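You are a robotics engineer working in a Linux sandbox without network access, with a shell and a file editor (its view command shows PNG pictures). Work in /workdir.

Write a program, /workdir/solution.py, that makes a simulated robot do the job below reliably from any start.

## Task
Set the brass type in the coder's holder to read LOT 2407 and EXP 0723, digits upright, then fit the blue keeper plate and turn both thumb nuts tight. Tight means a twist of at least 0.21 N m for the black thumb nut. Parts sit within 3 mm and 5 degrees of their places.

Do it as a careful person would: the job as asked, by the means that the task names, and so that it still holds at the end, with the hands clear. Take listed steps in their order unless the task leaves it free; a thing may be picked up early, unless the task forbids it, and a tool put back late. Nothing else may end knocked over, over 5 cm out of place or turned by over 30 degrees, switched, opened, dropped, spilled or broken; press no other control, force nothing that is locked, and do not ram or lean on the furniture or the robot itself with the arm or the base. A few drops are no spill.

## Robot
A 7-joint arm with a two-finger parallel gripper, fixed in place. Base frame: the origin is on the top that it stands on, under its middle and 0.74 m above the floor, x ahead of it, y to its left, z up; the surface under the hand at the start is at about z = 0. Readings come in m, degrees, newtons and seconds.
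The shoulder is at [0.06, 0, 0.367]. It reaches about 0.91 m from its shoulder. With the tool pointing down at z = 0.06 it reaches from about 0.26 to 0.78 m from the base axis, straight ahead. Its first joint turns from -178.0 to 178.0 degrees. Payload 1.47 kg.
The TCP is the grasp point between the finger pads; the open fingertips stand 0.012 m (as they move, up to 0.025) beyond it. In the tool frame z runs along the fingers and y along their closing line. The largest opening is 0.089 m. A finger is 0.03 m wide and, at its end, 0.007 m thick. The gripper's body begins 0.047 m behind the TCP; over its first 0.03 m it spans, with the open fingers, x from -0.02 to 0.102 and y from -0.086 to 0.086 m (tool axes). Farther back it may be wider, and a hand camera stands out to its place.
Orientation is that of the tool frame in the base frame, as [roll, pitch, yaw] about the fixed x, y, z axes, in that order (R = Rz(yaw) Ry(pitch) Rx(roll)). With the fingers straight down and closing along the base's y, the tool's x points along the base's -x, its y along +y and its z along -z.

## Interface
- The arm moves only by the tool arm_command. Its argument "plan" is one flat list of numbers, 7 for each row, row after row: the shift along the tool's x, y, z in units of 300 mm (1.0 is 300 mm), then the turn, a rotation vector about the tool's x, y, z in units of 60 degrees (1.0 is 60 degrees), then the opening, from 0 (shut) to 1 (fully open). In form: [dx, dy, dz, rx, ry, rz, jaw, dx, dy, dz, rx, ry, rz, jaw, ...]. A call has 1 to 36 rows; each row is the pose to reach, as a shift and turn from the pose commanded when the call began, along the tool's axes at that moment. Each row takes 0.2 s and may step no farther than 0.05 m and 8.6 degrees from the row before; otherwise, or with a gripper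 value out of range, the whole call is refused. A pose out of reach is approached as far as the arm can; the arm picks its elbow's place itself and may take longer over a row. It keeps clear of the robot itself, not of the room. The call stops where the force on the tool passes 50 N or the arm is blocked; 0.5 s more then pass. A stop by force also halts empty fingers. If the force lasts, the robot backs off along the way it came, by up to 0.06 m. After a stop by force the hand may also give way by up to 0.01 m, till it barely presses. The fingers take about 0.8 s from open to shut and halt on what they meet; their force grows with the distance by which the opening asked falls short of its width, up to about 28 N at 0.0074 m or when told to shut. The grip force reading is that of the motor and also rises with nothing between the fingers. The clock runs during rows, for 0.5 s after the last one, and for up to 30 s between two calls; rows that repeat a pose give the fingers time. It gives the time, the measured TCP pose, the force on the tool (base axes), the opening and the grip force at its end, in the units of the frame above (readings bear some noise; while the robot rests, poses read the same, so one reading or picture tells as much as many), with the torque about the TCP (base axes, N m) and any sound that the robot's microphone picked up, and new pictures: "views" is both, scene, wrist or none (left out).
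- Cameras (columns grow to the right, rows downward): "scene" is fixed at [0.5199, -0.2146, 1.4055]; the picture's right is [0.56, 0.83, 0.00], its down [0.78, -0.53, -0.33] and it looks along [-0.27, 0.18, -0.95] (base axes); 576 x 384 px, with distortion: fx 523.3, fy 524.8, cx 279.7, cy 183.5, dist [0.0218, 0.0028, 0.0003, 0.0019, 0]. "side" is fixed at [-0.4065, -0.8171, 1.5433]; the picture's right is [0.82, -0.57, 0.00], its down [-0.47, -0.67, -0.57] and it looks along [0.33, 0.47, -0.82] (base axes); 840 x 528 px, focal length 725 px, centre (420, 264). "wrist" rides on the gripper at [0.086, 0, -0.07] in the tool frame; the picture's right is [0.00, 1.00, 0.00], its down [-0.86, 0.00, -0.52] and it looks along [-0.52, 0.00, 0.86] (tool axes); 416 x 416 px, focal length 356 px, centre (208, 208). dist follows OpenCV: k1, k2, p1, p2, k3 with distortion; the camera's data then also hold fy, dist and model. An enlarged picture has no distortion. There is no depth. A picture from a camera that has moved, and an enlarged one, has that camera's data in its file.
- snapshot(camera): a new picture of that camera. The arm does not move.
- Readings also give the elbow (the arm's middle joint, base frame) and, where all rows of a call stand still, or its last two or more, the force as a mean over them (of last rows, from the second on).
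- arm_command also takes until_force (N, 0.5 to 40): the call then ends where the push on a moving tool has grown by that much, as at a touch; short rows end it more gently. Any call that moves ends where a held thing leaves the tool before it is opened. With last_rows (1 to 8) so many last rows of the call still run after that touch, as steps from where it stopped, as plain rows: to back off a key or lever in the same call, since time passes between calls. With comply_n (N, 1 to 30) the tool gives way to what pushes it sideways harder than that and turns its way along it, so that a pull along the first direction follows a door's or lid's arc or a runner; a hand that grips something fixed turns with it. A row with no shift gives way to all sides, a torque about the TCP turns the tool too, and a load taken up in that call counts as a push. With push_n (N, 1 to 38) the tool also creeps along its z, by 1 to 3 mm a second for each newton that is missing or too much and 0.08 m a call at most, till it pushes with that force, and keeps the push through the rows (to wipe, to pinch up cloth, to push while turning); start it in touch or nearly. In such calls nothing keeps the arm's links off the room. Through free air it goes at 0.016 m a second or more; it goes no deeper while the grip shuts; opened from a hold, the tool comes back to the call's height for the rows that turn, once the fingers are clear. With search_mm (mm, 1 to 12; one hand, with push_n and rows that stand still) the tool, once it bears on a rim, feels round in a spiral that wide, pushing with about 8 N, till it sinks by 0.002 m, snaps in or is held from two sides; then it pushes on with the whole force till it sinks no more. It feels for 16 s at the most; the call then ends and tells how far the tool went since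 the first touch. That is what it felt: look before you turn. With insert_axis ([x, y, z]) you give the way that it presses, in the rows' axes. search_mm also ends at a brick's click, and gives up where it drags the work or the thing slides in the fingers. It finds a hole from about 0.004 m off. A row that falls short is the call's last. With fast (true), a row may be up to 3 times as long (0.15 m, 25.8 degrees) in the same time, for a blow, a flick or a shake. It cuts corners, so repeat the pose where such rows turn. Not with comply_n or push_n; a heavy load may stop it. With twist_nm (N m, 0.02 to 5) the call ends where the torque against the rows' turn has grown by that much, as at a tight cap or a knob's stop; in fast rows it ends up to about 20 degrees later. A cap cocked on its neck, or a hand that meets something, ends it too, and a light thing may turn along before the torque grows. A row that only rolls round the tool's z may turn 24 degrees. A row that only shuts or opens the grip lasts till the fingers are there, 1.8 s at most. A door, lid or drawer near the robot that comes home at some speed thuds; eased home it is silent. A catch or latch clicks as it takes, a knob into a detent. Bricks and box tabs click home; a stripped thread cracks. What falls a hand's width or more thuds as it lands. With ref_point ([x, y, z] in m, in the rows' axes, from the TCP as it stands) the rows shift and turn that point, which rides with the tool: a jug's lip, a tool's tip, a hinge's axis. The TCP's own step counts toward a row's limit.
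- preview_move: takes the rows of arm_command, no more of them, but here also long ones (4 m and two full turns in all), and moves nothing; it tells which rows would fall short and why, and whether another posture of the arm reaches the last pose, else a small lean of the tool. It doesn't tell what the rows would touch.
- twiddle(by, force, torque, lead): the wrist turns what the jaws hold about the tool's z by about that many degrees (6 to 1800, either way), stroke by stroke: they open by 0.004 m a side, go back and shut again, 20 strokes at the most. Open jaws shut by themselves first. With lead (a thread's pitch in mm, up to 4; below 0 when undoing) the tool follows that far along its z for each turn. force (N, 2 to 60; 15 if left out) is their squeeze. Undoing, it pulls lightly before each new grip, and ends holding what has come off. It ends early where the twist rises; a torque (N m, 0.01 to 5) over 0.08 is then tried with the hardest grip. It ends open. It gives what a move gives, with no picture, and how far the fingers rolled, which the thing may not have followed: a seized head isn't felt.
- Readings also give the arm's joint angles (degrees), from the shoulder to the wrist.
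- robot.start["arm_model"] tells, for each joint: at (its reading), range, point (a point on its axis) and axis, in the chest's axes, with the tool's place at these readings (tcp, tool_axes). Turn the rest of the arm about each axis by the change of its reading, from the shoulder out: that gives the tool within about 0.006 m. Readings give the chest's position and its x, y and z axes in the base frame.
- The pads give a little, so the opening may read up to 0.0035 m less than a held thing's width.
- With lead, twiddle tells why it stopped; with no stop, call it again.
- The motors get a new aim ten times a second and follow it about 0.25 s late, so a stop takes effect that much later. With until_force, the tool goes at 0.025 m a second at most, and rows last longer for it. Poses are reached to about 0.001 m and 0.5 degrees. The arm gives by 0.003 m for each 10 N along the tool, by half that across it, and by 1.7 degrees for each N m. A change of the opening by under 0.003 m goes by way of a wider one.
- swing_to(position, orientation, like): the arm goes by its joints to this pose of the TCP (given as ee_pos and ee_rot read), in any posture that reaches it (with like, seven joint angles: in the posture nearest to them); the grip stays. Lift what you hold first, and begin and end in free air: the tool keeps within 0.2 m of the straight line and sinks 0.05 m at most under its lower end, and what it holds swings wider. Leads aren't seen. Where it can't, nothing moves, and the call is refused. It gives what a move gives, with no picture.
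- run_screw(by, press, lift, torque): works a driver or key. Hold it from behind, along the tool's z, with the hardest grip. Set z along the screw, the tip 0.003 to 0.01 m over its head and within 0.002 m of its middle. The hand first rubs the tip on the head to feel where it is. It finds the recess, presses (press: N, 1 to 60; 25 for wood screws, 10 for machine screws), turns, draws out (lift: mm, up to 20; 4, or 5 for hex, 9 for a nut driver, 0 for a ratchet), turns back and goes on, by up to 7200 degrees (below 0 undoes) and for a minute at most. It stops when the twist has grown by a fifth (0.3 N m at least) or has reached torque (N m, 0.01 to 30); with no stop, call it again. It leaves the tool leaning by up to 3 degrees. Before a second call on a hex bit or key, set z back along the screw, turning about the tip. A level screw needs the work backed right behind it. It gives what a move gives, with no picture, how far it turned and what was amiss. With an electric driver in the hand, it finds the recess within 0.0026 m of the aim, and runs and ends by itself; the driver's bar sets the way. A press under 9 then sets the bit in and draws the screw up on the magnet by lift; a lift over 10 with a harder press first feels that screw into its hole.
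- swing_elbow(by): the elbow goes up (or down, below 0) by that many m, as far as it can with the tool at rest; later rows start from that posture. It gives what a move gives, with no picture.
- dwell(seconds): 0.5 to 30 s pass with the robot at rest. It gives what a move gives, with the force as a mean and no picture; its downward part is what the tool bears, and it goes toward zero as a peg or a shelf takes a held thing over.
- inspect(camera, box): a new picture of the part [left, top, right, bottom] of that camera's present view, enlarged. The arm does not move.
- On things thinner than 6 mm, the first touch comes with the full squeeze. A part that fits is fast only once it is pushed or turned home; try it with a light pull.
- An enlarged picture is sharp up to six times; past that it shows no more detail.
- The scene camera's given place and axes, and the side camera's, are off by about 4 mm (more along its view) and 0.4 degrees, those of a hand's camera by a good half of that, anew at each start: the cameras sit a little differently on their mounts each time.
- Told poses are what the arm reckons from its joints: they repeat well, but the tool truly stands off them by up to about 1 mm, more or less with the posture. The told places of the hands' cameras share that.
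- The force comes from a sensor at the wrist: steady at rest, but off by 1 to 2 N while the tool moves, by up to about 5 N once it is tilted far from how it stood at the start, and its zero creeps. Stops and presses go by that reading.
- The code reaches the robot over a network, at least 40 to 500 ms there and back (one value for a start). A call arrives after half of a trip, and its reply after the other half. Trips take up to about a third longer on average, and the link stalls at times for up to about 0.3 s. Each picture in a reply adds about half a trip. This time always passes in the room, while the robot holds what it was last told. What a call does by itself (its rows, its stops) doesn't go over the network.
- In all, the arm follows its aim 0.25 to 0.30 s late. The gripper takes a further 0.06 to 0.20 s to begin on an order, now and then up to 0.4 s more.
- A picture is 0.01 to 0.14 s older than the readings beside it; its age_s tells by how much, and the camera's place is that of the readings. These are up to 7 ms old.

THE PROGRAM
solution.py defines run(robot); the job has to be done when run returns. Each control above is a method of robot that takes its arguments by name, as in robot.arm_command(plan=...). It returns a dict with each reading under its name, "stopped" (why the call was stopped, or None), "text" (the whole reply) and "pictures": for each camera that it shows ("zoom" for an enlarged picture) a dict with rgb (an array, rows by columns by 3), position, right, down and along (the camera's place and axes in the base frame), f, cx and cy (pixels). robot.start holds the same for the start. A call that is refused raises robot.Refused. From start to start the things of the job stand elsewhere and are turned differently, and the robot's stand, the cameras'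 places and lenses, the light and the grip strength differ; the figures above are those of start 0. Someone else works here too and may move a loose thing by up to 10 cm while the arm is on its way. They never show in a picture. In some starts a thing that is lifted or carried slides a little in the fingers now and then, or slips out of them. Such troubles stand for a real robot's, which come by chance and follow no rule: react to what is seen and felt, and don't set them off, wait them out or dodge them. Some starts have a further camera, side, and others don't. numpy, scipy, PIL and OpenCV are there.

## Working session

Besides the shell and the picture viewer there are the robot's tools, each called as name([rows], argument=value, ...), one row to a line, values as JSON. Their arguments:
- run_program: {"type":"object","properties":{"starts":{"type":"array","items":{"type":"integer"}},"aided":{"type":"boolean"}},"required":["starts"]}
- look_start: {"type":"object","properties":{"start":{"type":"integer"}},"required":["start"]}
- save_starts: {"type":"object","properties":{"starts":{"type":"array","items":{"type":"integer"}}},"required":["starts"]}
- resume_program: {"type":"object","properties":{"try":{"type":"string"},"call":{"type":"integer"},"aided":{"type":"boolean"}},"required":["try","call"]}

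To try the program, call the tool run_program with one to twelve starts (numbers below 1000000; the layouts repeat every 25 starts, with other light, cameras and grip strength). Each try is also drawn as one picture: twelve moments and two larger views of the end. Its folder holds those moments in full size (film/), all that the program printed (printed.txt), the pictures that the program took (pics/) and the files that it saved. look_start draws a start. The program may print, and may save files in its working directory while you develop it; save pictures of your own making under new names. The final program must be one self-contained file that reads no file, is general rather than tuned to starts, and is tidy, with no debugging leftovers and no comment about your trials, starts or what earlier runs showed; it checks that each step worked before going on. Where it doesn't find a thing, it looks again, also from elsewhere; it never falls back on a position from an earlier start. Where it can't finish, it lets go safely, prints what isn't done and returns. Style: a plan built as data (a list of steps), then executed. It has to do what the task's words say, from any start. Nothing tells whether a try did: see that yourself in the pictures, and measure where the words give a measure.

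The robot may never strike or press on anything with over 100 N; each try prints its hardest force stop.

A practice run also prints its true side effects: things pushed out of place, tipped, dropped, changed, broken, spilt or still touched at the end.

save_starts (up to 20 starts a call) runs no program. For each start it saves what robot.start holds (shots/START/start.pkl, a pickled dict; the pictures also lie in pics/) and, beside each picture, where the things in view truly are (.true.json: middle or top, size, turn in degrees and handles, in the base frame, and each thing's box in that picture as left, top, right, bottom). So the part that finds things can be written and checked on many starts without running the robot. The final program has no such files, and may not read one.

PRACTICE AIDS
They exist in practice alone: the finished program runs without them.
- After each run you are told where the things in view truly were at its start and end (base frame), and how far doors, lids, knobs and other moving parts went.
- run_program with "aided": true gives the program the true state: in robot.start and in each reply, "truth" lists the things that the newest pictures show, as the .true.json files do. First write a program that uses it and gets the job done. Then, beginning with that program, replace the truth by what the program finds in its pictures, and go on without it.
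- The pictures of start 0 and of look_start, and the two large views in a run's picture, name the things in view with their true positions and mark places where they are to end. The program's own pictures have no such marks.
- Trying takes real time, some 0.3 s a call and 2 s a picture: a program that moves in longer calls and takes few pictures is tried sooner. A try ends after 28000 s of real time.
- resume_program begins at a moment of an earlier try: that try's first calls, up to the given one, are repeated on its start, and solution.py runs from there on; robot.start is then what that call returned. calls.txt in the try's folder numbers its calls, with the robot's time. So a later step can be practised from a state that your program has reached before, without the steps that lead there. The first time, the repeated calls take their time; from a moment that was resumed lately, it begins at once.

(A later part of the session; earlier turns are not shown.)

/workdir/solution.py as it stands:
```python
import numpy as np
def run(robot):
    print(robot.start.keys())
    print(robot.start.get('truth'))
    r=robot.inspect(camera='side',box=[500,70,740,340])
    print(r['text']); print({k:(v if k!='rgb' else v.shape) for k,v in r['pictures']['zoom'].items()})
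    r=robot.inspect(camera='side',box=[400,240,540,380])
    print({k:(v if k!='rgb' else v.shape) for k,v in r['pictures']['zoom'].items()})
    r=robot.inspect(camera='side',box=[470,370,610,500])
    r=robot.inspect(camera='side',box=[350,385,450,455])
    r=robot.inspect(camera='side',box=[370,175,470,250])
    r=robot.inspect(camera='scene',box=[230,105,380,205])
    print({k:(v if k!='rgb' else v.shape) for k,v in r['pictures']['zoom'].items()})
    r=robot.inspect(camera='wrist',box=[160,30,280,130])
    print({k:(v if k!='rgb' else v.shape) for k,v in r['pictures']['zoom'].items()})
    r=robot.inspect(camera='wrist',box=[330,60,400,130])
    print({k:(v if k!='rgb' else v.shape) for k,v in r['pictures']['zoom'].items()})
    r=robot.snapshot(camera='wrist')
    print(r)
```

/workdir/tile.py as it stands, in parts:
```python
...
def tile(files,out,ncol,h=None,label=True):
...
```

View /workdir/pics/t.png

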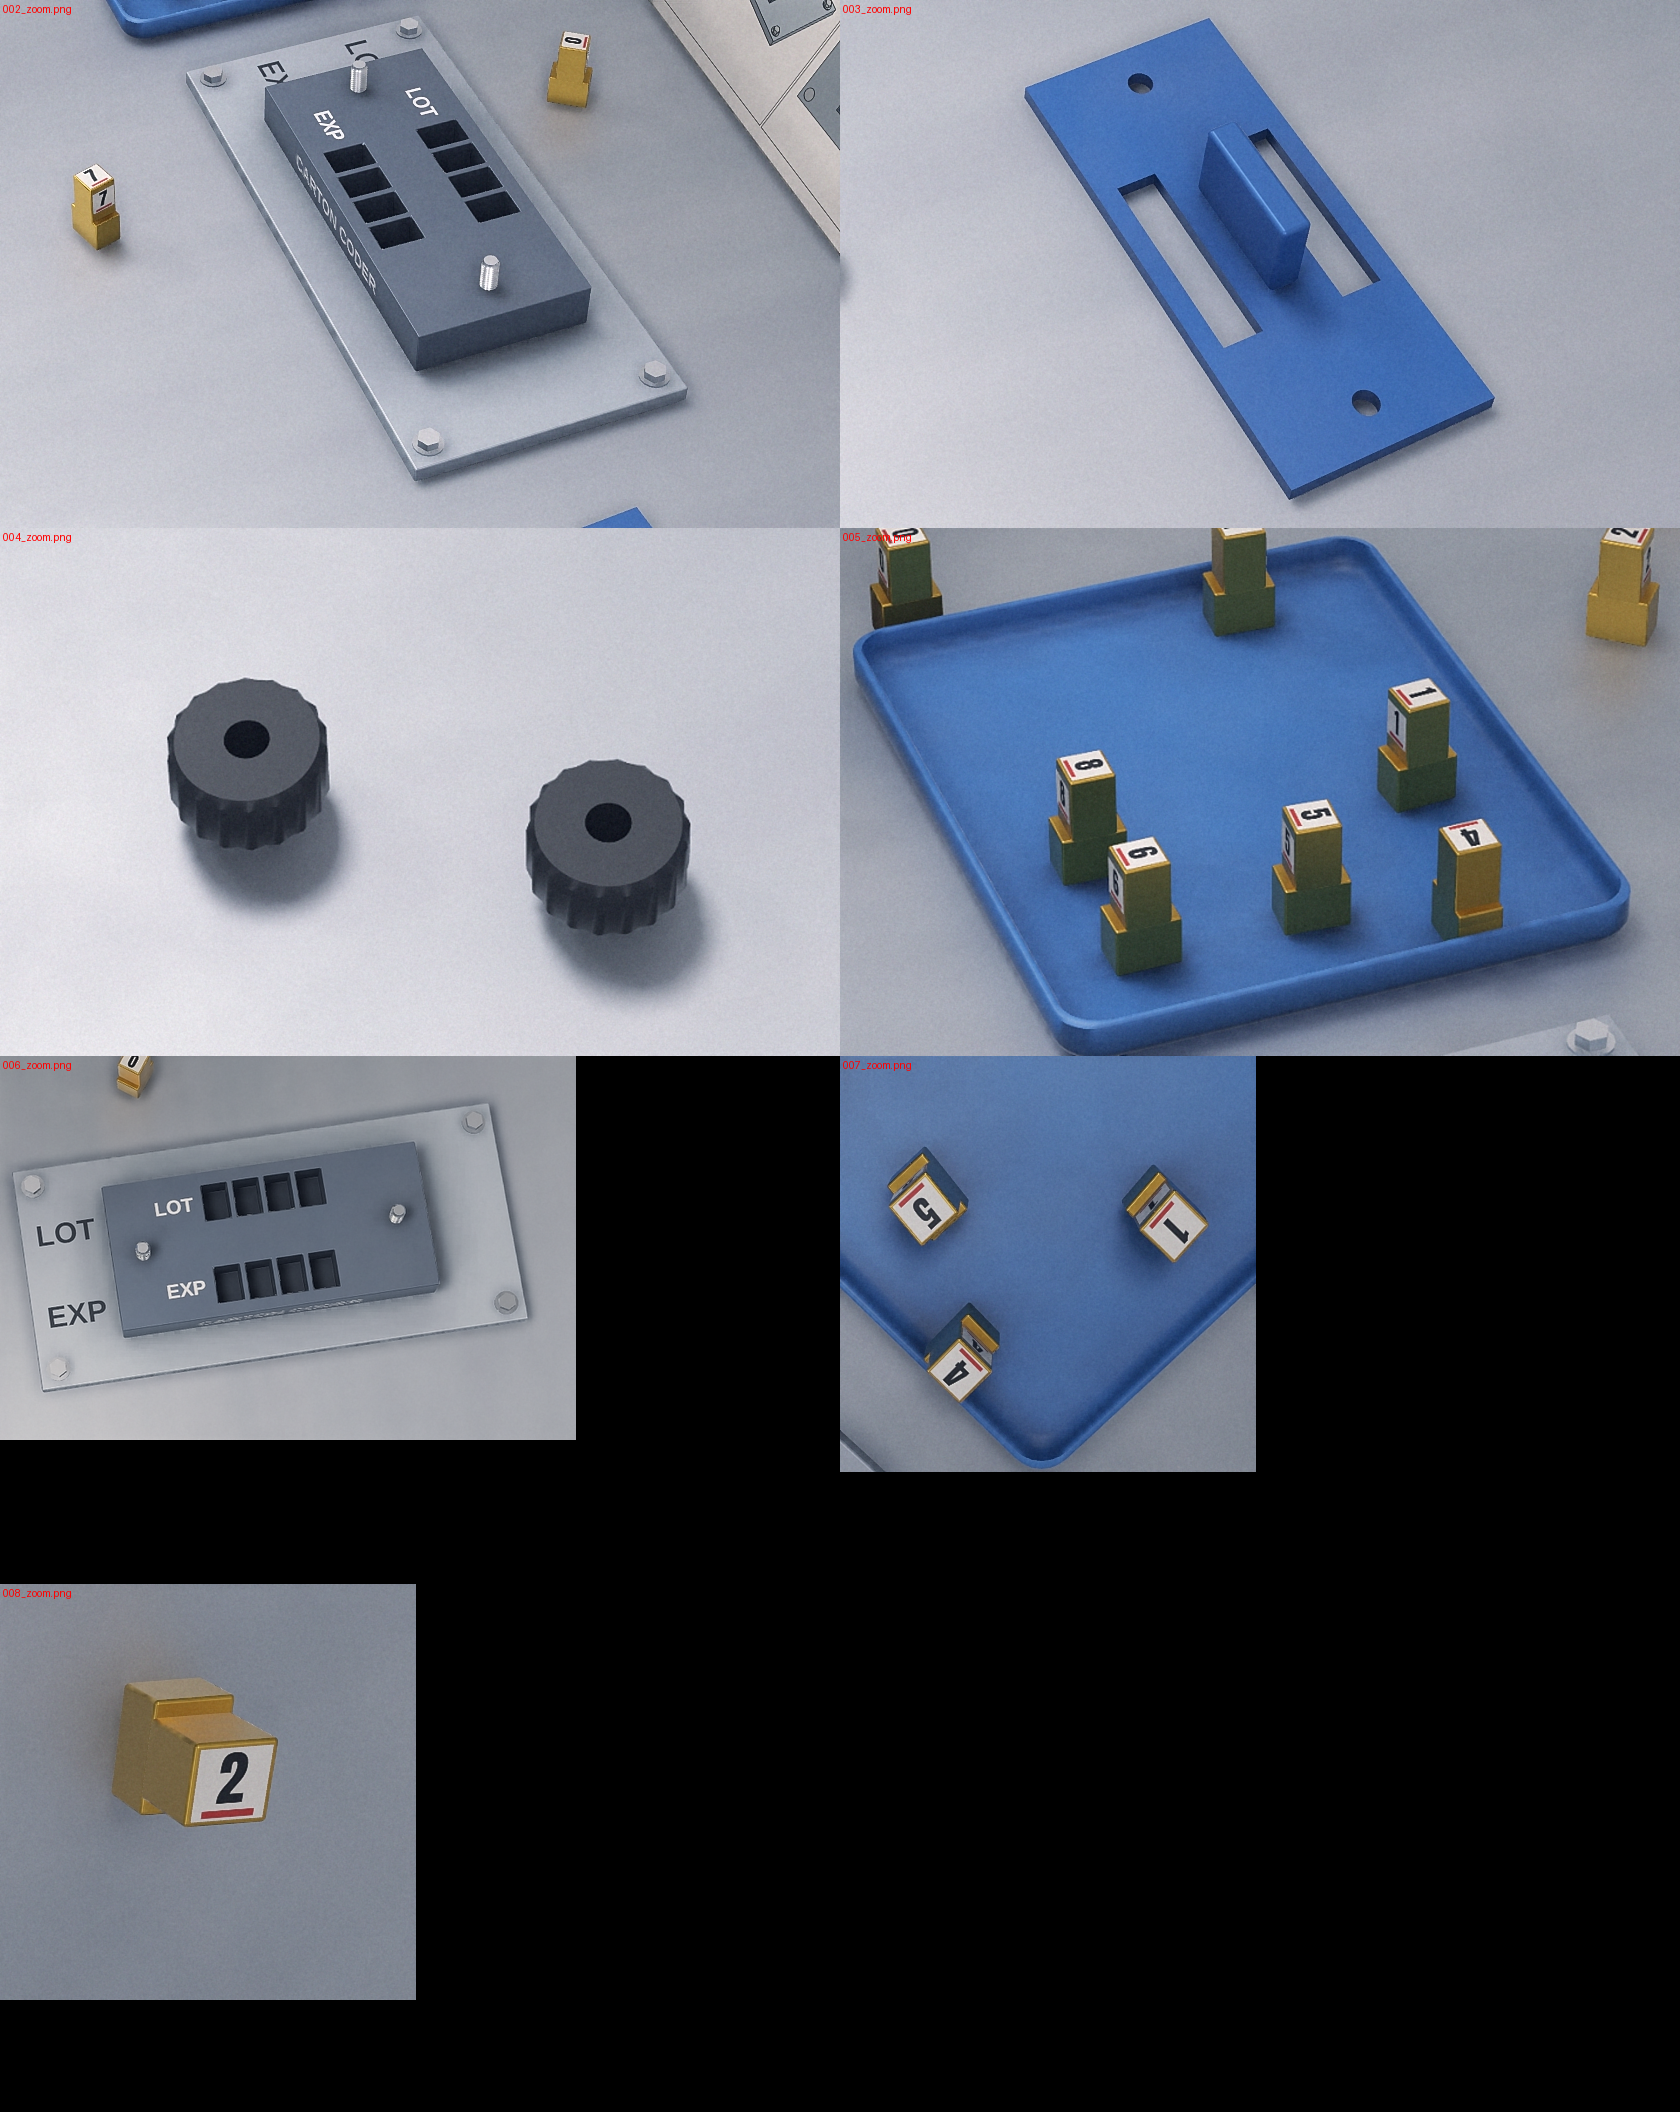

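```bash
cd /workdir; cat > k0.py <<'E'
import pickle,numpy as np
from scipy.spatial.transform import Rotation as Ro
np.set_printoptions(precision=4,suppress=True)
D=[pickle.load(open(f'shots/{s}/start.pkl','rb')) for s in range(25)]
def fk(m,q):
    R=np.eye(3);t=np.zeros(3);P=[];A=[]
    for p,a,at,qq in zip(m['point'],m['axis'],m['at'],q):
        p=np.array(p);a=np.array(a)/np.linalg.norm(a)
        P.append(R@p+t);A.append(R@a)
        r=Ro.from_rotvec(a*np.radians(qq-at)).as_matrix()
        t=t+R@(p-r@p);R=R@r
    return R@np.array(m['tcp'])+t,R@np.array(m['tool_axes']).T,np.array(P),np.array(A)
for s in (0,1,7):
    m=D[s]['arm_model']
    p,R,P,A=fk(m,np.zeros(7)); print(p,R,P,A,sep='\n')
m=D[0]['arm_model']
for d in D[:25]:
    p,R,P,A=fk(m,d['joint angles'])
    w=d['pictures']['wrist'];Rt=Ro.from_euler('xyz',d['ee_rot'],degrees=True).as_matrix()
    Rc=np.array([w['right'],w['down'],w['along']]).T
    print(p+[0,0,.367]-d['ee_pos'],Rt.T@(w['position']-d['ee_pos']),Ro.from_matrix(Rt.T@Rc).as_euler('xyz',degrees=True),w['f'],w['cx'],w['cy'],w.get('dist'),d['pictures']['scene']['f'])
E
python3 k0.py
```

```text
[-0.0409  0.0001  0.8824]
[[-1.      0.      0.0001]
 [-0.     -1.      0.0001]
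 [ 0.0001  0.0001  1.    ]]
[[ 0.06    0.      0.    ]
 [ 0.06    0.      0.    ]
 [ 0.06   -0.      0.293 ]
 [ 0.1125  0.      0.2931]
 [ 0.0351 -0.      0.6356]
 [ 0.0351 -0.      0.6356]
 [-0.0408  0.      0.7326]]
[[ 0.      0.      1.    ]
 [-0.      1.      0.    ]
 [ 0.     -0.      1.    ]
 [-0.      1.     -0.    ]
 [ 0.0001  0.0001  1.    ]
 [ 0.      1.     -0.0001]
 [ 0.0001  0.0001  1.    ]]
[-0.0411  0.      0.8823]
[[-1.      0.0001  0.0001]
 [-0.0001 -1.      0.0002]
 [ 0.0001  0.0002  1.    ]]
[[ 0.06    0.      0.    ]
 [ 0.06    0.      0.    ]
 [ 0.0599  0.      0.293 ]
 [ 0.1124  0.0001  0.293 ]
 [ 0.035   0.      0.6355]
 [ 0.035   0.      0.6355]
 [-0.0411  0.      0.7325]]
[[ 0.      0.      1.    ]
 [-0.      1.      0.    ]
 [-0.0001  0.0001  1.    ]
 [ 0.      1.     -0.0001]
 [ 0.      0.0001  1.    ]
 [ 0.      1.     -0.0001]
 [ 0.0001  0.0002  1.    ]]
[-0.0412  0.      0.8823]
[[-1.     -0.0001 -0.    ]
 [ 0.0001 -1.      0.    ]
 [-0.      0.      1.    ]]
[[ 0.06    0.      0.    ]
 [ 0.06    0.      0.    ]
 [ 0.06   -0.      0.293 ]
 [ 0.1125 -0.      0.293 ]
 [ 0.0349  0.      0.6355]
 [ 0.0349  0.      0.6355]
 [-0.0411 -0.      0.7325]]
[[ 0.      0.      1.    ]
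 [ 0.      1.      0.    ]
 [-0.      0.      1.    ]
 [ 0.0001  1.     -0.    ]
 [-0.0001  0.      1.    ]
 [ 0.      1.      0.    ]
 [-0.      0.      1.    ]]
[ 0.0001  0.0001 -0.    ] [ 0.086  -0.0012 -0.0699] [-31.0846   0.078   89.9808] 356.5 208.0 208.0 None 523.3
[-0.0002  0.0001  0.0003] [ 0.0846  0.0003 -0.07  ] [-31.1436   0.09    90.0475] 356.5 208.0 208.0 None 514.2
[ 0.0001 -0.0004  0.0001] [ 0.086   0.0002 -0.07  ] [-31.0974   0.1221  89.9799] 356.5 208.0 208.0 None 486.1
[ 0.0002  0.0004 -0.0001] [ 0.0859  0.0009 -0.0699] [-31.0974   0.0122  90.0334] 356.5 208.0 208.0 None 528.6
[-0.0007  0.0002 -0.0003] [ 0.0862 -0.0008 -0.0699] [-31.145    0.0021  89.9852] 356.5 208.0 208.0 None 528.6
[-0.0005  0.      0.0001] [ 0.0862  0.0009 -0.07  ] [-31.1131  -0.0369  89.9245] 356.5 208.0 208.0 None 455.4
[-0.0001  0.0001 -0.0006] [ 0.0847 -0.0003 -0.0699] [-31.218    0.0162  89.8709] 356.5 208.0 208.0 None 510.9
[ 0.      0.0003 -0.0002] [ 0.0862 -0.0003 -0.0702] [-31.1848  -0.0003  89.9334] 356.5 208.0 208.0 None 431.8
[ 0.0003  0.0003 -0.0003] [ 0.0856 -0.001  -0.0697] [-31.0463   0.0673  89.8539] 356.5 208.0 208.0 None 408.8
[0.     0.     0.0003] [ 0.0847  0.0009 -0.0699] [-31.0979   0.0174  89.9729] 356.5 208.0 208.0 None 528.6
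[-0.0002 -0.0002  0.0002] [ 0.0848 -0.0002 -0.07  ] [-31.1308  -0.031   90.0311] 356.5 208.0 208.0 None 489.5
[ 0.0001 -0.0001  0.0004] [ 0.0853 -0.0006 -0.0701] [-31.1848  -0.0056  90.0882] 356.5 208.0 208.0 None 394.2
[ 0.0004 -0.0004  0.0001] [ 0.086  -0.0002 -0.0701] [-31.204    0.0414  89.9808] 356.5 208.0 208.0 None 528.6
[-0.0006 -0.     -0.0004] [ 0.0855  0.0012 -0.0699] [-31.1308   0.0311  90.0677] 356.5 208.0 208.0 None 379.1
[-0.0001  0.0003  0.0005] [ 0.085   0.0003 -0.0701] [-31.1593   0.0679  90.0648] 356.5 208.0 208.0 None 509.8
[0.     0.0003 0.0001] [ 0.0845 -0.0002 -0.0699] [-31.1641  -0.032   89.9987] 356.5 208.0 208.0 None 409.0
[-0.0003 -0.0002 -0.0001] [ 0.0847  0.0004 -0.0702] [-31.0152   0.0396  89.8804] 356.5 208.0 208.0 None 322.2
[ 0.0002  0.0003 -0.    ] [ 0.0863 -0.0006 -0.07  ] [-31.0593   0.0849  89.948 ] 356.5 208.0 208.0 None 441.5
[ 0.0005 -0.0001  0.0003] [ 0.0863  0.0006 -0.0701] [-31.0719  -0.0721  89.9625] 356.5 208.0 208.0 None 317.2
[-0.      0.0001  0.0002] [ 0.0846 -0.0002 -0.0698] [-31.2389   0.0408  90.0348] 356.5 208.0 208.0 None 382.4
[-0.0001 -0.0005  0.0003] [ 0.0859 -0.0011 -0.0701] [-31.0594  -0.0249  90.0809] 356.5 208.0 208.0 None 347.9
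[-0.0005 -0.0003 -0.0004] [ 0.0854  0.0004 -0.0697] [-31.2055  -0.0639  90.0272] 356.5 208.0 208.0 None 385.9
[-0.0007 -0.0001  0.    ] [ 0.0857  0.0005 -0.07  ] [-31.1258   0.0637  90.0641] 356.5 208.0 208.0 None 409.6
[-0.0004  0.0004 -0.0002] [ 0.0851  0.0004 -0.0699] [-31.1149  -0.1122  90.0141] 356.5 208.0 208.0 None 447.1
[-0.0002  0.0004  0.0003] [ 0.085   0.0011 -0.0699] [-31.1182  -0.0332  90.0629] 356.5 208.0 208.0 None 528.6
```

View /workdir/pics/m_scene_1.png

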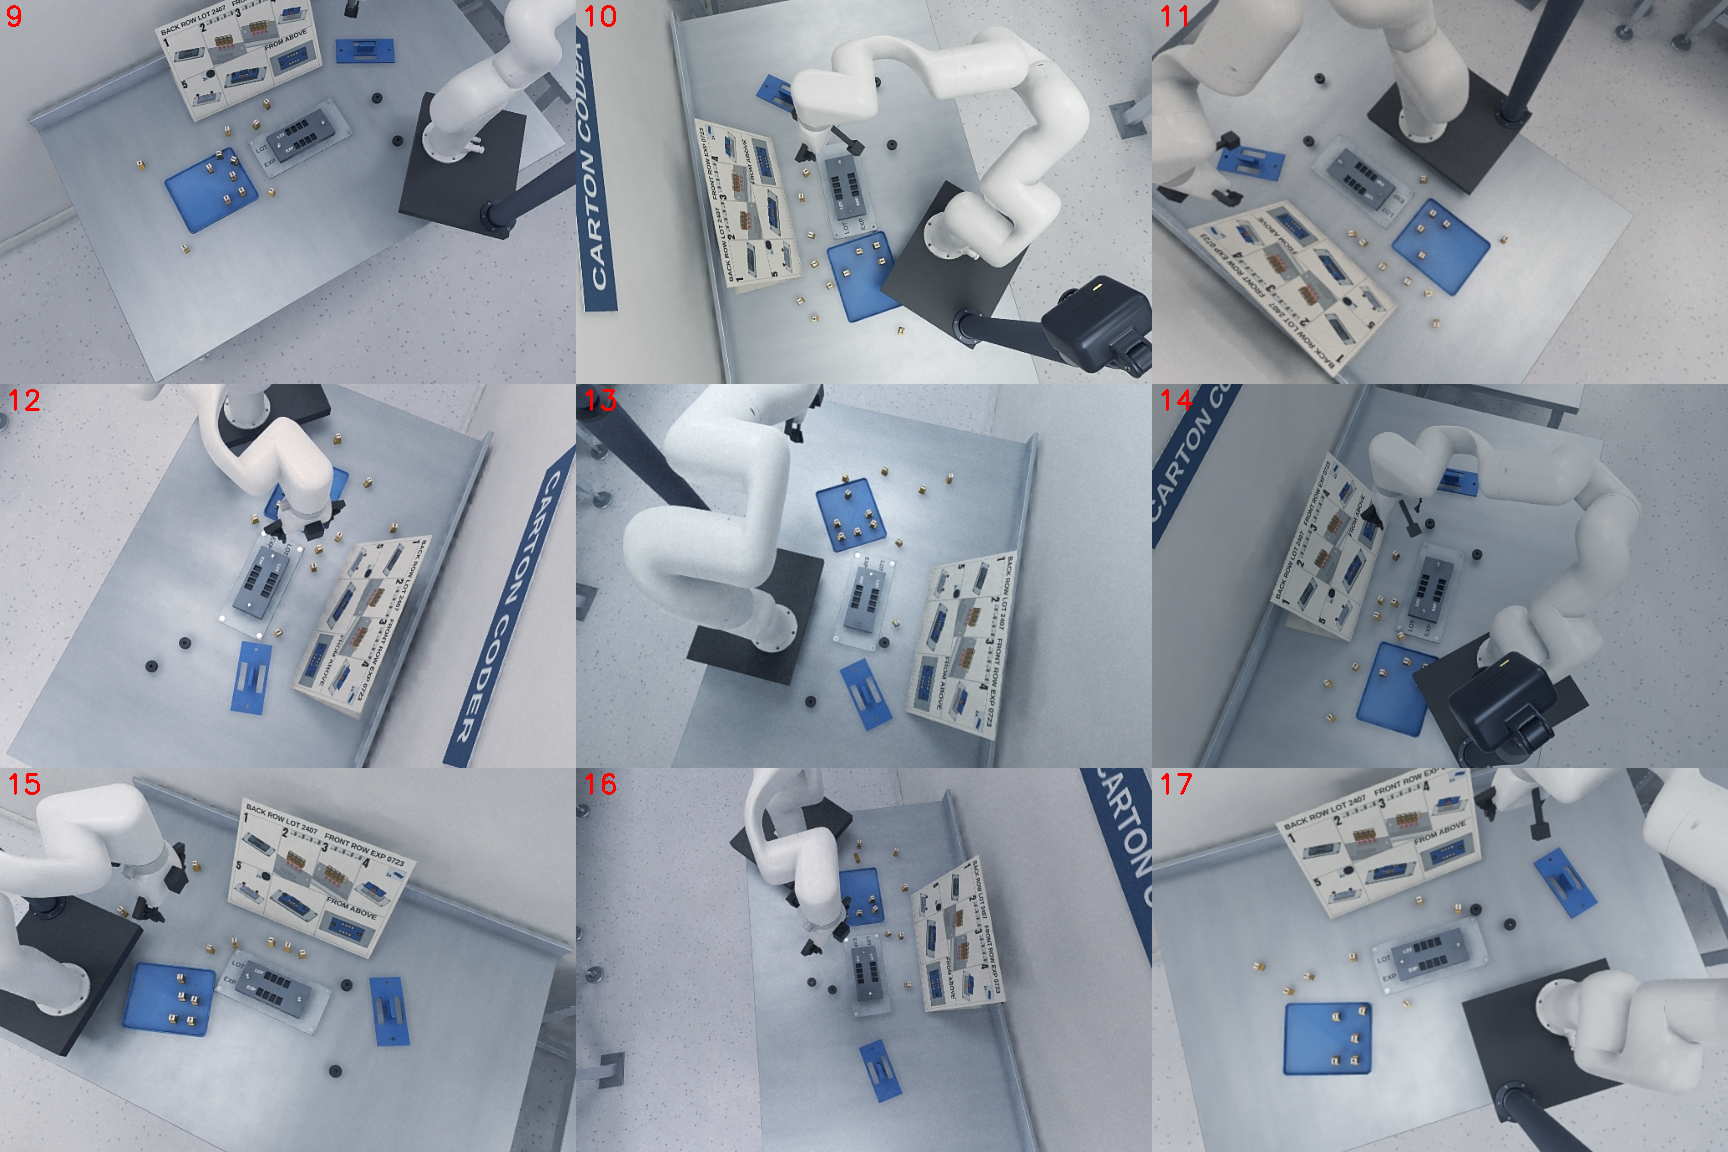

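View /workdir/pics/m_scene_2.png

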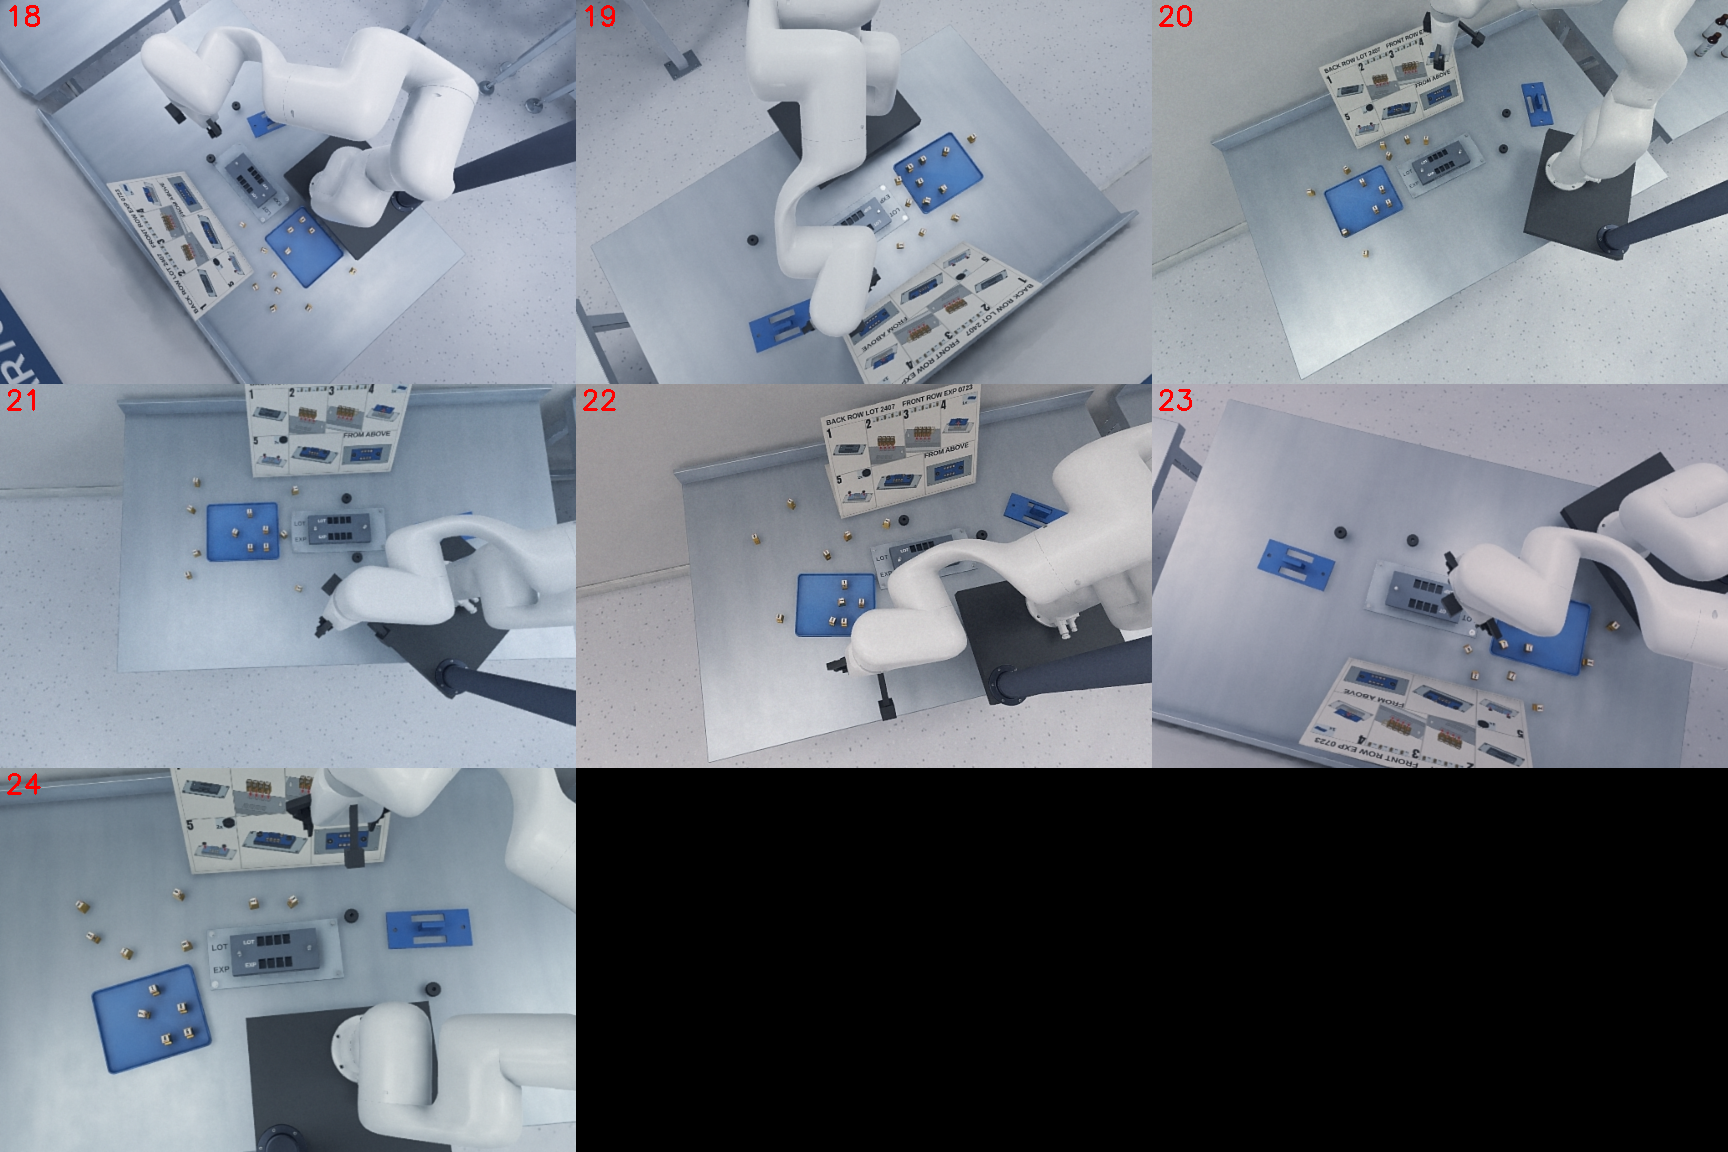

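```bash
mkdir -p /workdir/dev; cd /workdir; cat > dev/lib0.py <<'E'
import numpy as np, cv2, pickle, time
from scipy.spatial.transform import Rotation as Ro
np.set_printoptions(precision=4,suppress=True,linewidth=200)
def pose(p=(0,0,0),R=np.eye(3)):
    T=np.eye(4);T[:3,:3]=R;T[:3,3]=p;return T
def rot(axis,deg):
    return Ro.from_euler(axis,deg,degrees=True).as_matrix()
def down(p,yaw,tilt=0):
    "tool x (camera side) points along yaw"
    return pose(p,rot('z',yaw)@rot('x',180)@rot('y',tilt))
class Kin:
    def __init__(s,start):
        m=start['arm_model'];c=np.array(start['chest position'])
        s.P=np.array(m['point'])+c;s.A=np.array(m['axis']);s.A/=np.linalg.norm(s.A,axis=1)[:,None]
        s.at=np.array(m['at']);s.lo,s.hi=np.array(m['range']).T
        s.T=pose(np.array(m['tcp'])+c,np.array(m['tool_axes']).T)
    def fk(s,q):
        q=np.atleast_2d(q);n=len(q);R=np.tile(np.eye(3),(n,1,1));t=np.zeros((n,3));P=[];A=[]
        for i in range(7):
            P.append(R@s.P[i]+t);A.append(R@s.A[i])
            r=Ro.from_rotvec(np.radians(q[:,i]-s.at[i])[:,None]*s.A[i]).as_matrix()
            t=t+np.einsum('nij,nj->ni',R,s.P[i]-r@s.P[i]);R=R@r
        T=np.tile(np.eye(4),(n,1,1));T[:,:3,:3]=R;T[:,:3,3]=t
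        return T@s.T,np.stack(P,1),np.stack(A,1)
    def ik(s,T,q,it=60,pull=0.2):
        q=np.atleast_2d(q).astype(float).copy()
        for k in range(it):
            F,P,A=s.fk(q)
            e=np.hstack([T[...,:3,3]-F[:,:3,3],0.3*Ro.from_matrix(T[...,:3,:3]@F[:,:3,:3].transpose(0,2,1)).as_rotvec()])
            J=np.concatenate([np.cross(A,F[:,None,:3,3]-P),0.3*A],2).transpose(0,2,1)
            Ji=J.transpose(0,2,1)@np.linalg.inv(J@J.transpose(0,2,1)+1e-4*np.eye(6))
            z=np.zeros_like(q);z[:,2]=-np.radians(q[:,2])*(pull if k<it-10 else 0)
            d=z+np.einsum('nij,nj->ni',Ji,e-np.einsum('nij,nj->ni',J,z))
            d/=np.maximum(1,np.abs(d).max(1)/0.3)[:,None]
            q=np.clip(q+np.degrees(d),s.lo+1,s.hi-1)
        return q,np.linalg.norm(e,axis=1)
class Arm:
    def __init__(s,robot):
        s.r=robot;s.k=Kin(robot.start);s.take(robot.start);s.jaw=1;s.log=[]
    def take(s,r):
        s.last=r;s.T=pose(r['ee_pos'],Ro.from_euler('xyz',r['ee_rot'],degrees=True).as_matrix());s.q=np.array(r['joint angles']);return r
    def show(s,tag=''):
        r=s.last;print(tag,'t',r['time_s'],r['ee_pos'],r['ee_rot'],'q',r['joint angles'],'F',r['ft_force'],r['torque'],'w',r['gripper_width'],r['grip_force'],r['stopped'],[l for l in r['text'].split('\n') if l.split(':')[0] not in ('time_s','ee_pos','ee_rot','ft_force','torque','gripper_width','grip_force','joint angles','elbow','chest position','chest axes')])
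    def swing(s,T,q=None):
        if q is None:
            a=np.degrees(np.arctan2(T[1,3],T[0,3]-.06))
            seeds=np.array([[a,0,0,125,0,55,j] for j in (-150,-50,50,150)])
            Q,e=s.k.ik(T,seeds);q=Q[np.argmin(e*1e4+abs(Q[:,4])*.01+abs(Q[:,6])*.001)]
            print('ik',q.round(1),e.min())
        return s.take(s.r.swing_to(position=T[:3,3].tolist(),orientation=Ro.from_matrix(T[:3,:3]).as_euler('xyz',degrees=True).tolist(),like=list(map(float,q))))
    def line(s,T,jaw=None,step=0.03,hold=0,**kw):
        if jaw is not None: s.jaw=jaw
        D=np.linalg.inv(s.T)@T;v=Ro.from_matrix(D[:3,:3]).as_rotvec(degrees=True)
        n=int(max(1,np.ceil(np.linalg.norm(D[:3,3])/step),np.ceil(np.linalg.norm(v)/8)))
        rows=[[*(D[:3,3]*k/n/.3),*(v*k/n/60),s.jaw] for k in range(1,n+1)]
        rows+=rows[-1:]*hold
        return s.take(s.r.arm_command(plan=[float(x) for r in rows for x in r],**kw))
    def grip(s,w,**kw):
        s.jaw=w/0.089
        return s.take(s.r.arm_command(plan=[0,0,0,0,0,0,s.jaw],**kw))
    def pic(s,cam='wrist',box=None,tag=''):
        r=s.r.snapshot(camera=cam) if box is None else s.r.inspect(camera=cam,box=[int(b) for b in box])
        p=r['pictures'][cam if box is None else 'zoom'];p['T']=s.T.copy();p['tag']=tag;p['truth']=r.get('truth');s.log.append(p);return p
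    def zoom(s,X,size,cam='wrist',tag=''):
        if cam=='wrist':
            C=s.T@pose([0.0855,0,-0.07],Ro.from_euler('xyz',[-31.13,0,90],degrees=True).as_matrix());f=356.5;c=np.array([208,208]);W=np.array([416,416])
        else:
            p=s.r.start['pictures'][cam];C=pose(p['position'],np.array([p['right'],p['down'],p['along']]).T);f=p['f'];c=np.array([p['cx'],p['cy']]);W=np.array(p['rgb'].shape[1::-1])
        x=C[:3,:3].T@(np.array(X)-C[:3,3]);u=c+f*x[:2]/x[2];h=min(max(35,f*size/2/x[2]),W.min()/2)
        u=np.clip(u,h,W-h)
        return s.pic(cam,[*(u-h),*(u+h)],tag)
    def save(s):
        pickle.dump(s.log,open('log.pkl','wb'))
def viewpose(X,dist,yaw,tilt=0):
    "tool pose whose camera axis goes through X"
    T=down([0,0,0],yaw,tilt);c=np.array([0.0855,0,-0.07])+dist*np.array([-0.517,0,0.856])
    T[:3,3]=np.array(X)-T[:3,:3]@c;return T
def project(p,X):
    x=(np.array(X)-p['position'])@np.array([p['right'],p['down'],p['along']]).T
    return np.stack([p['cx']+p['f']*x[...,0]/x[...,2],p['cy']+p.get('fy',p['f'])*x[...,1]/x[...,2]],-1)
def ray(p,u):
    u=np.array(u,float);d=np.stack([(u[...,0]-p['cx'])/p['f'],(u[...,1]-p['cy'])/p.get('fy',p['f']),np.ones(u.shape[:-1])],-1)
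    return d@np.array([p['right'],p['down'],p['along']])
def onplane(p,u,z):
    d=ray(p,u);return p['position']+d*((z-p['position'][2])/d[...,2])[...,None]
E
python3 - <<'E'
import sys;sys.path.insert(0,'dev')
from lib0 import *
import json
p=json.load(open('runs/003_start1/pics/006_zoom.json'));p={k:np.array(v) for k,v in p.items()}
print(onplane(p,[[102,131],[415,86],[440,227],[123,273]],0.03))
for s in (5,8,9):
    d=pickle.load(open(f'shots/{s}/start.pkl','rb'));p=d['pictures']['scene']
    pts={5:[[1565-1152,578-384],[1694-1152,570-384],[1592-1152,746-384],[1712-1152,715-384]],8:[[1406-1152,903-768],[1536-1152,937-768],[1437-1152,812-768],[1563-1152,850-768],[1542-1152,853-768]],9:[[427,92],[526,116],[399,212],[509,238],[495,217]]}[s]
    print(onplane(p,pts,0.1))
E
```

```text
[[ 0.5455 -0.1029  0.03  ]
 [ 0.6724 -0.2298  0.03  ]
 [ 0.6141 -0.2885  0.03  ]
 [ 0.4872 -0.1615  0.03  ]]
[[ 0.1401 -0.1354  0.1   ]
 [-0.149  -0.1342  0.1   ]
 [ 0.1374  0.2124  0.1   ]
 [-0.1165  0.1705  0.1   ]]
[[ 0.1434 -0.1324  0.1   ]
 [ 0.1271  0.2068  0.1   ]
 [-0.139  -0.1416  0.1   ]
 [-0.1337  0.2149  0.1   ]
 [-0.1071  0.1638  0.1   ]]
[[ 0.1344 -0.1327  0.1   ]
 [-0.138  -0.1336  0.1   ]
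 [ 0.1399  0.2222  0.1   ]
 [-0.141   0.214   0.1   ]
 [-0.0989  0.1693  0.1   ]]
```

```bash
cd /workdir; cat > dev/e1.py <<'E'
def run(robot):
    a=Arm(robot);t0=time.time()
    H=np.array([0.58,-0.196,0.03])
    a.swing(down([0.42,-0.25,0.3],180));a.show('sw')
    a.pic(tag='far')
    for yaw,tilt,d in ((225,0,0.27),(135,0,0.27),(180,25,0.27),(-45,15,0.27),(225,30,0.22)):
        T=viewpose(H,d,yaw,tilt);print(T[:3,3])
        a.swing(T);a.show('view');print(np.linalg.inv(T)@a.T)
        p=a.pic(tag='h');print(np.linalg.inv(a.T)@pose(p['position'],np.array([p['right'],p['down'],p['along']]).T))
        for s in (-1,0,1):
            a.zoom(H+s*0.062*np.array([.707,-.707,0]),0.09,tag='hz')
    print(time.time()-t0)
    for yaw in (204,114):
        a.swing(down([0.45,-0.45,0.15],yaw));a.show()
        a.zoom([0.45,-0.45,0.22],0.3,'side','grip')
        a.zoom([0.45,-0.45,0.22],0.4,'scene','grip')
        a.grip(0.02);a.show()
        a.zoom([0.45,-0.45,0.22],0.3,'side','grip')
        a.pic()
        a.grip(0.089)
    N=np.array([0.551,-0.487,0.01])
    a.swing(viewpose(N,0.22,150,0));a.show();a.zoom(N,0.05,tag='nut')
    a.swing(viewpose(N,0.22,150,-40));a.show();a.zoom(N,0.05,tag='nut')
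    N=np.array([0.447,-0.259,0.018])
    a.swing(viewpose(N,0.22,150,0));a.show();a.zoom(N,0.05,tag='type')
    a.swing(viewpose(N,0.22,153,-30));a.show();a.zoom(N,0.05,tag='type')
    a.swing(viewpose(N,0.22,243,-30));a.show();a.zoom(N,0.05,tag='type')
    N=np.array([0.765,-0.407,0.01])
    a.swing(viewpose(N,0.27,138,0));a.show();a.zoom(N,0.2,tag='plate')
    a.swing(viewpose(N,0.27,190,0));a.show();a.zoom(N,0.2,tag='plate')
    a.save()
    print(time.time()-t0)
E
cat dev/lib0.py dev/e1.py > solution.py
python3 - <<'E'
import sys;sys.path.insert(0,'dev')
from lib0 import *
H=np.array([0.58,-0.196,0.03])
for yaw,tilt,d in ((225,0,0.27),(135,0,0.27),(180,25,0.27),(-45,15,0.27),(225,30,0.22),(150,-40,.22)):
    T=viewpose(H,d,yaw,tilt);print(T[:3,3],T[:3,2],T@[0.0855,0,-0.07,1])
E
```

```text
[ 0.5418 -0.2342  0.1911] [-0.  0. -1.] [ 0.4813 -0.2947  0.2611  1.    ]
[ 0.5418 -0.1578  0.1911] [ 0.  0. -1.] [ 0.4813 -0.0973  0.2611  1.    ]
[ 0.5991 -0.196   0.1989] [-0.4226  0.     -0.9063] [ 0.5512 -0.196   0.2985  1.    ]
[ 0.5875 -0.2035  0.1996] [ 0.183  -0.183  -0.9659] [ 0.633  -0.249   0.2894  1.    ]
[ 0.6045 -0.1715  0.1466] [-0.3536 -0.3536 -0.866 ] [ 0.5769 -0.1991  0.25    1.    ]
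[ 0.4954 -0.1472  0.1025] [ 0.5567 -0.3214 -0.766 ] [ 0.3997 -0.0919  0.1012  1.    ]
```

run_program(starts=[1])

```text
start 1: the program crashed; ended at 60 s after 52 calls; force stops 0; side effects: none; picture: runs/005_start1/film.png
truly, at the start (base frame, m): brass number zero middle [0.255, 0.053, 0.018], turned -46.0 degrees; brass number zero middle [0.619, -0.072, 0.018], turned 99.0 degrees; brass number two middle [0.461, 0.146, 0.018], turned 95.0 degrees; brass number two middle [0.438, 0.244, 0.018], turned 111.0 degrees; brass number three middle [0.255, -0.055, 0.018], turned -81.0 degrees; brass number four middle [0.479, -0.029, 0.022], turned -135.0 degrees; brass number seven middle [0.351, 0.096, 0.022], turned 131.0 degrees; brass number seven middle [0.447, -0.259, 0.018], turned 63.0 degrees; blue keeper plate middle [0.765, -0.407, 0.02], turned 138.0 degrees; black thumb nut middle [0.621, -0.476, 0.01], turned -163.0 degrees; black thumb nut middle [0.551, -0.487, 0.01], turned -12.0 degrees; brass number five middle [0.434, -0.038, 0.022], turned -50.0 degrees; brass number one middle [0.438, 0.031, 0.022], turned -41.0 degrees; brass number six middle [0.397, -0.075, 0.022], turned -45.0 degrees; brass number eight middle [0.365, -0.042, 0.022], turned -47.0 degrees; blue type tray middle [0.385, 0.011, 0.007], turned -45.0 degrees
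truly, at the end (base frame, m): brass number zero middle [0.255, 0.053, 0.018], turned -46.0 degrees; brass number zero middle [0.619, -0.072, 0.018], turned 99.0 degrees; brass number two middle [0.461, 0.146, 0.018], turned 95.0 degrees; brass number two middle [0.438, 0.244, 0.018], turned 111.0 degrees; brass number three middle [0.255, -0.055, 0.018], turned -81.0 degrees; brass number four middle [0.479, -0.029, 0.022], turned -135.0 degrees; brass number seven middle [0.351, 0.096, 0.022], turned 131.0 degrees; brass number seven middle [0.447, -0.259, 0.018], turned 63.0 degrees; blue keeper plate middle [0.765, -0.407, 0.02], turned 138.0 degrees; black thumb nut middle [0.621, -0.476, 0.01], turned -163.0 degrees; black thumb nut middle [0.551, -0.487, 0.01], turned -12.0 degrees; brass number six middle [0.397, -0.075, 0.022], turned -45.0 degrees; brass number eight middle [0.365, -0.042, 0.022], turned -47.0 degrees; brass number five middle [0.434, -0.038, 0.022], turned -50.0 degrees; blue type tray middle [0.385, 0.011, 0.007], turned -45.0 degrees; brass number one middle [0.438, 0.031, 0.022], turned -41.0 degrees
.01] w 0.0888 0.0 None []
 t 39.4 [0.4498, -0.4497, 0.1496] [180.0, 0.0, 113.9] q [-50.9, 36.2, 2.2, 96.6, -1.7, 47.2, -162.0] F [-0.5, -0.1, 0.1] [0.01, -0.08, -0.01] w 0.02 0.1 None ['mean force: [-0.28, 0.0, -0.1]', "joints allow a turn about the tool's z of: [360.0, -40.0]"]
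ik [-45.4  51.8  -0.   73.    0.   55.2 164.6] 2.857849391532915e-16
 t 48.3 [0.5263, -0.4727, 0.1281] [179.9, 0.0, 150.2] q [-43.7, 51.8, -2.5, 73.1, 2.6, 55.2, 163.0] F [-0.3, -0.1, 0.1] [0.01, -0.05, 0.0] w 0.0884 0.1 None []
ik [-69.8  45.5  15.1 123.4 -23.4 -24.4 172.1] 3.9549691669767756e-16
 t 50.8 [0.4661, -0.438, 0.0822] [-179.8, 40.0, 150.1] q [-73.4, 46.2, 20.9, 124.3, -13.8, -23.8, 161.2] F [-0.3, 0.0, -0.3] [-0.02, -0.1, 0.02] w 0.0884 0.1 None []
ik [-30.5  13.8  -3.5 135.7   1.6  30.4 174. ] 0.004013375556338966
 t 52.8 [0.4229, -0.2451, 0.137] [180.0, 0.2, 149.9] q [-28.5, 13.8, -5.4, 135.8, 2.6, 30.3, 174.3] F [0.1, 0.0, -0.4] [0.0, 0.0, 0.0] w 0.0884 0.2 None []
ik [-31.3  12.6  -1.3 144.6 156.6   7.7  18.5] 3.55731476362109e-16
 t 56.7 [0.3731, -0.221, 0.1069] [-179.7, 30.1, 153.2] q [-28.0, 12.5, -4.2, 144.7, 156.1, 7.9, 19.5] F [-0.4, -0.4, -0.5] [0.03, -0.11, 0.05] w 0.0884 0.0 None []
ik [-54.1  33.    0.1 111.6  32.9  54.9  39.1] 2.6267316462049456e-16
 t 60.1 [0.409, -0.3337, 0.1064] [-179.7, 30.1, -117.0] q [-53.2, 33.0, -0.9, 111.7, 33.9, 55.0, 38.4] F [0.2, 0.0, -0.1] [-0.01, 0.03, 0.01] w 0.0884 0.2 None []
ik [ -29.2   80.7    0.6   13.8   -0.6   84.4 -167.1] 0.03512019168946422
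Traceback (most recent call last):
  File "solution.py", line 114, in run
    a.swing(viewpose(N,0.27,138,0));a.show();a.zoom(N,0.2,tag='plate')
    ~~~~~~~^^^^^^^^^^^^^^^^^^^^^^^^
  File "solution.py", line 50, in swing
    return s.take(s.r.swing_to(position=T[:3,3].tolist(),orientation=Ro.from_matrix(T[:3,:3]).as_euler('xyz',degrees=True).tolist(),like=list(map(float,q))))
                  ~~~~~~~~~~~~^^^^^^^^^^^^^^^^^^^^^^^^^^^^^^^^^^^^^^^^^^^^^^^^^^^^^^^^^^^^^^^^^^^^^^^^^^^^^^^^^^^^^^^^^^^^^^^^^^^^^^^^^^^^^^^^^^^^^^^^^^^^^^
Refused: it found no way there; nothing moved
```

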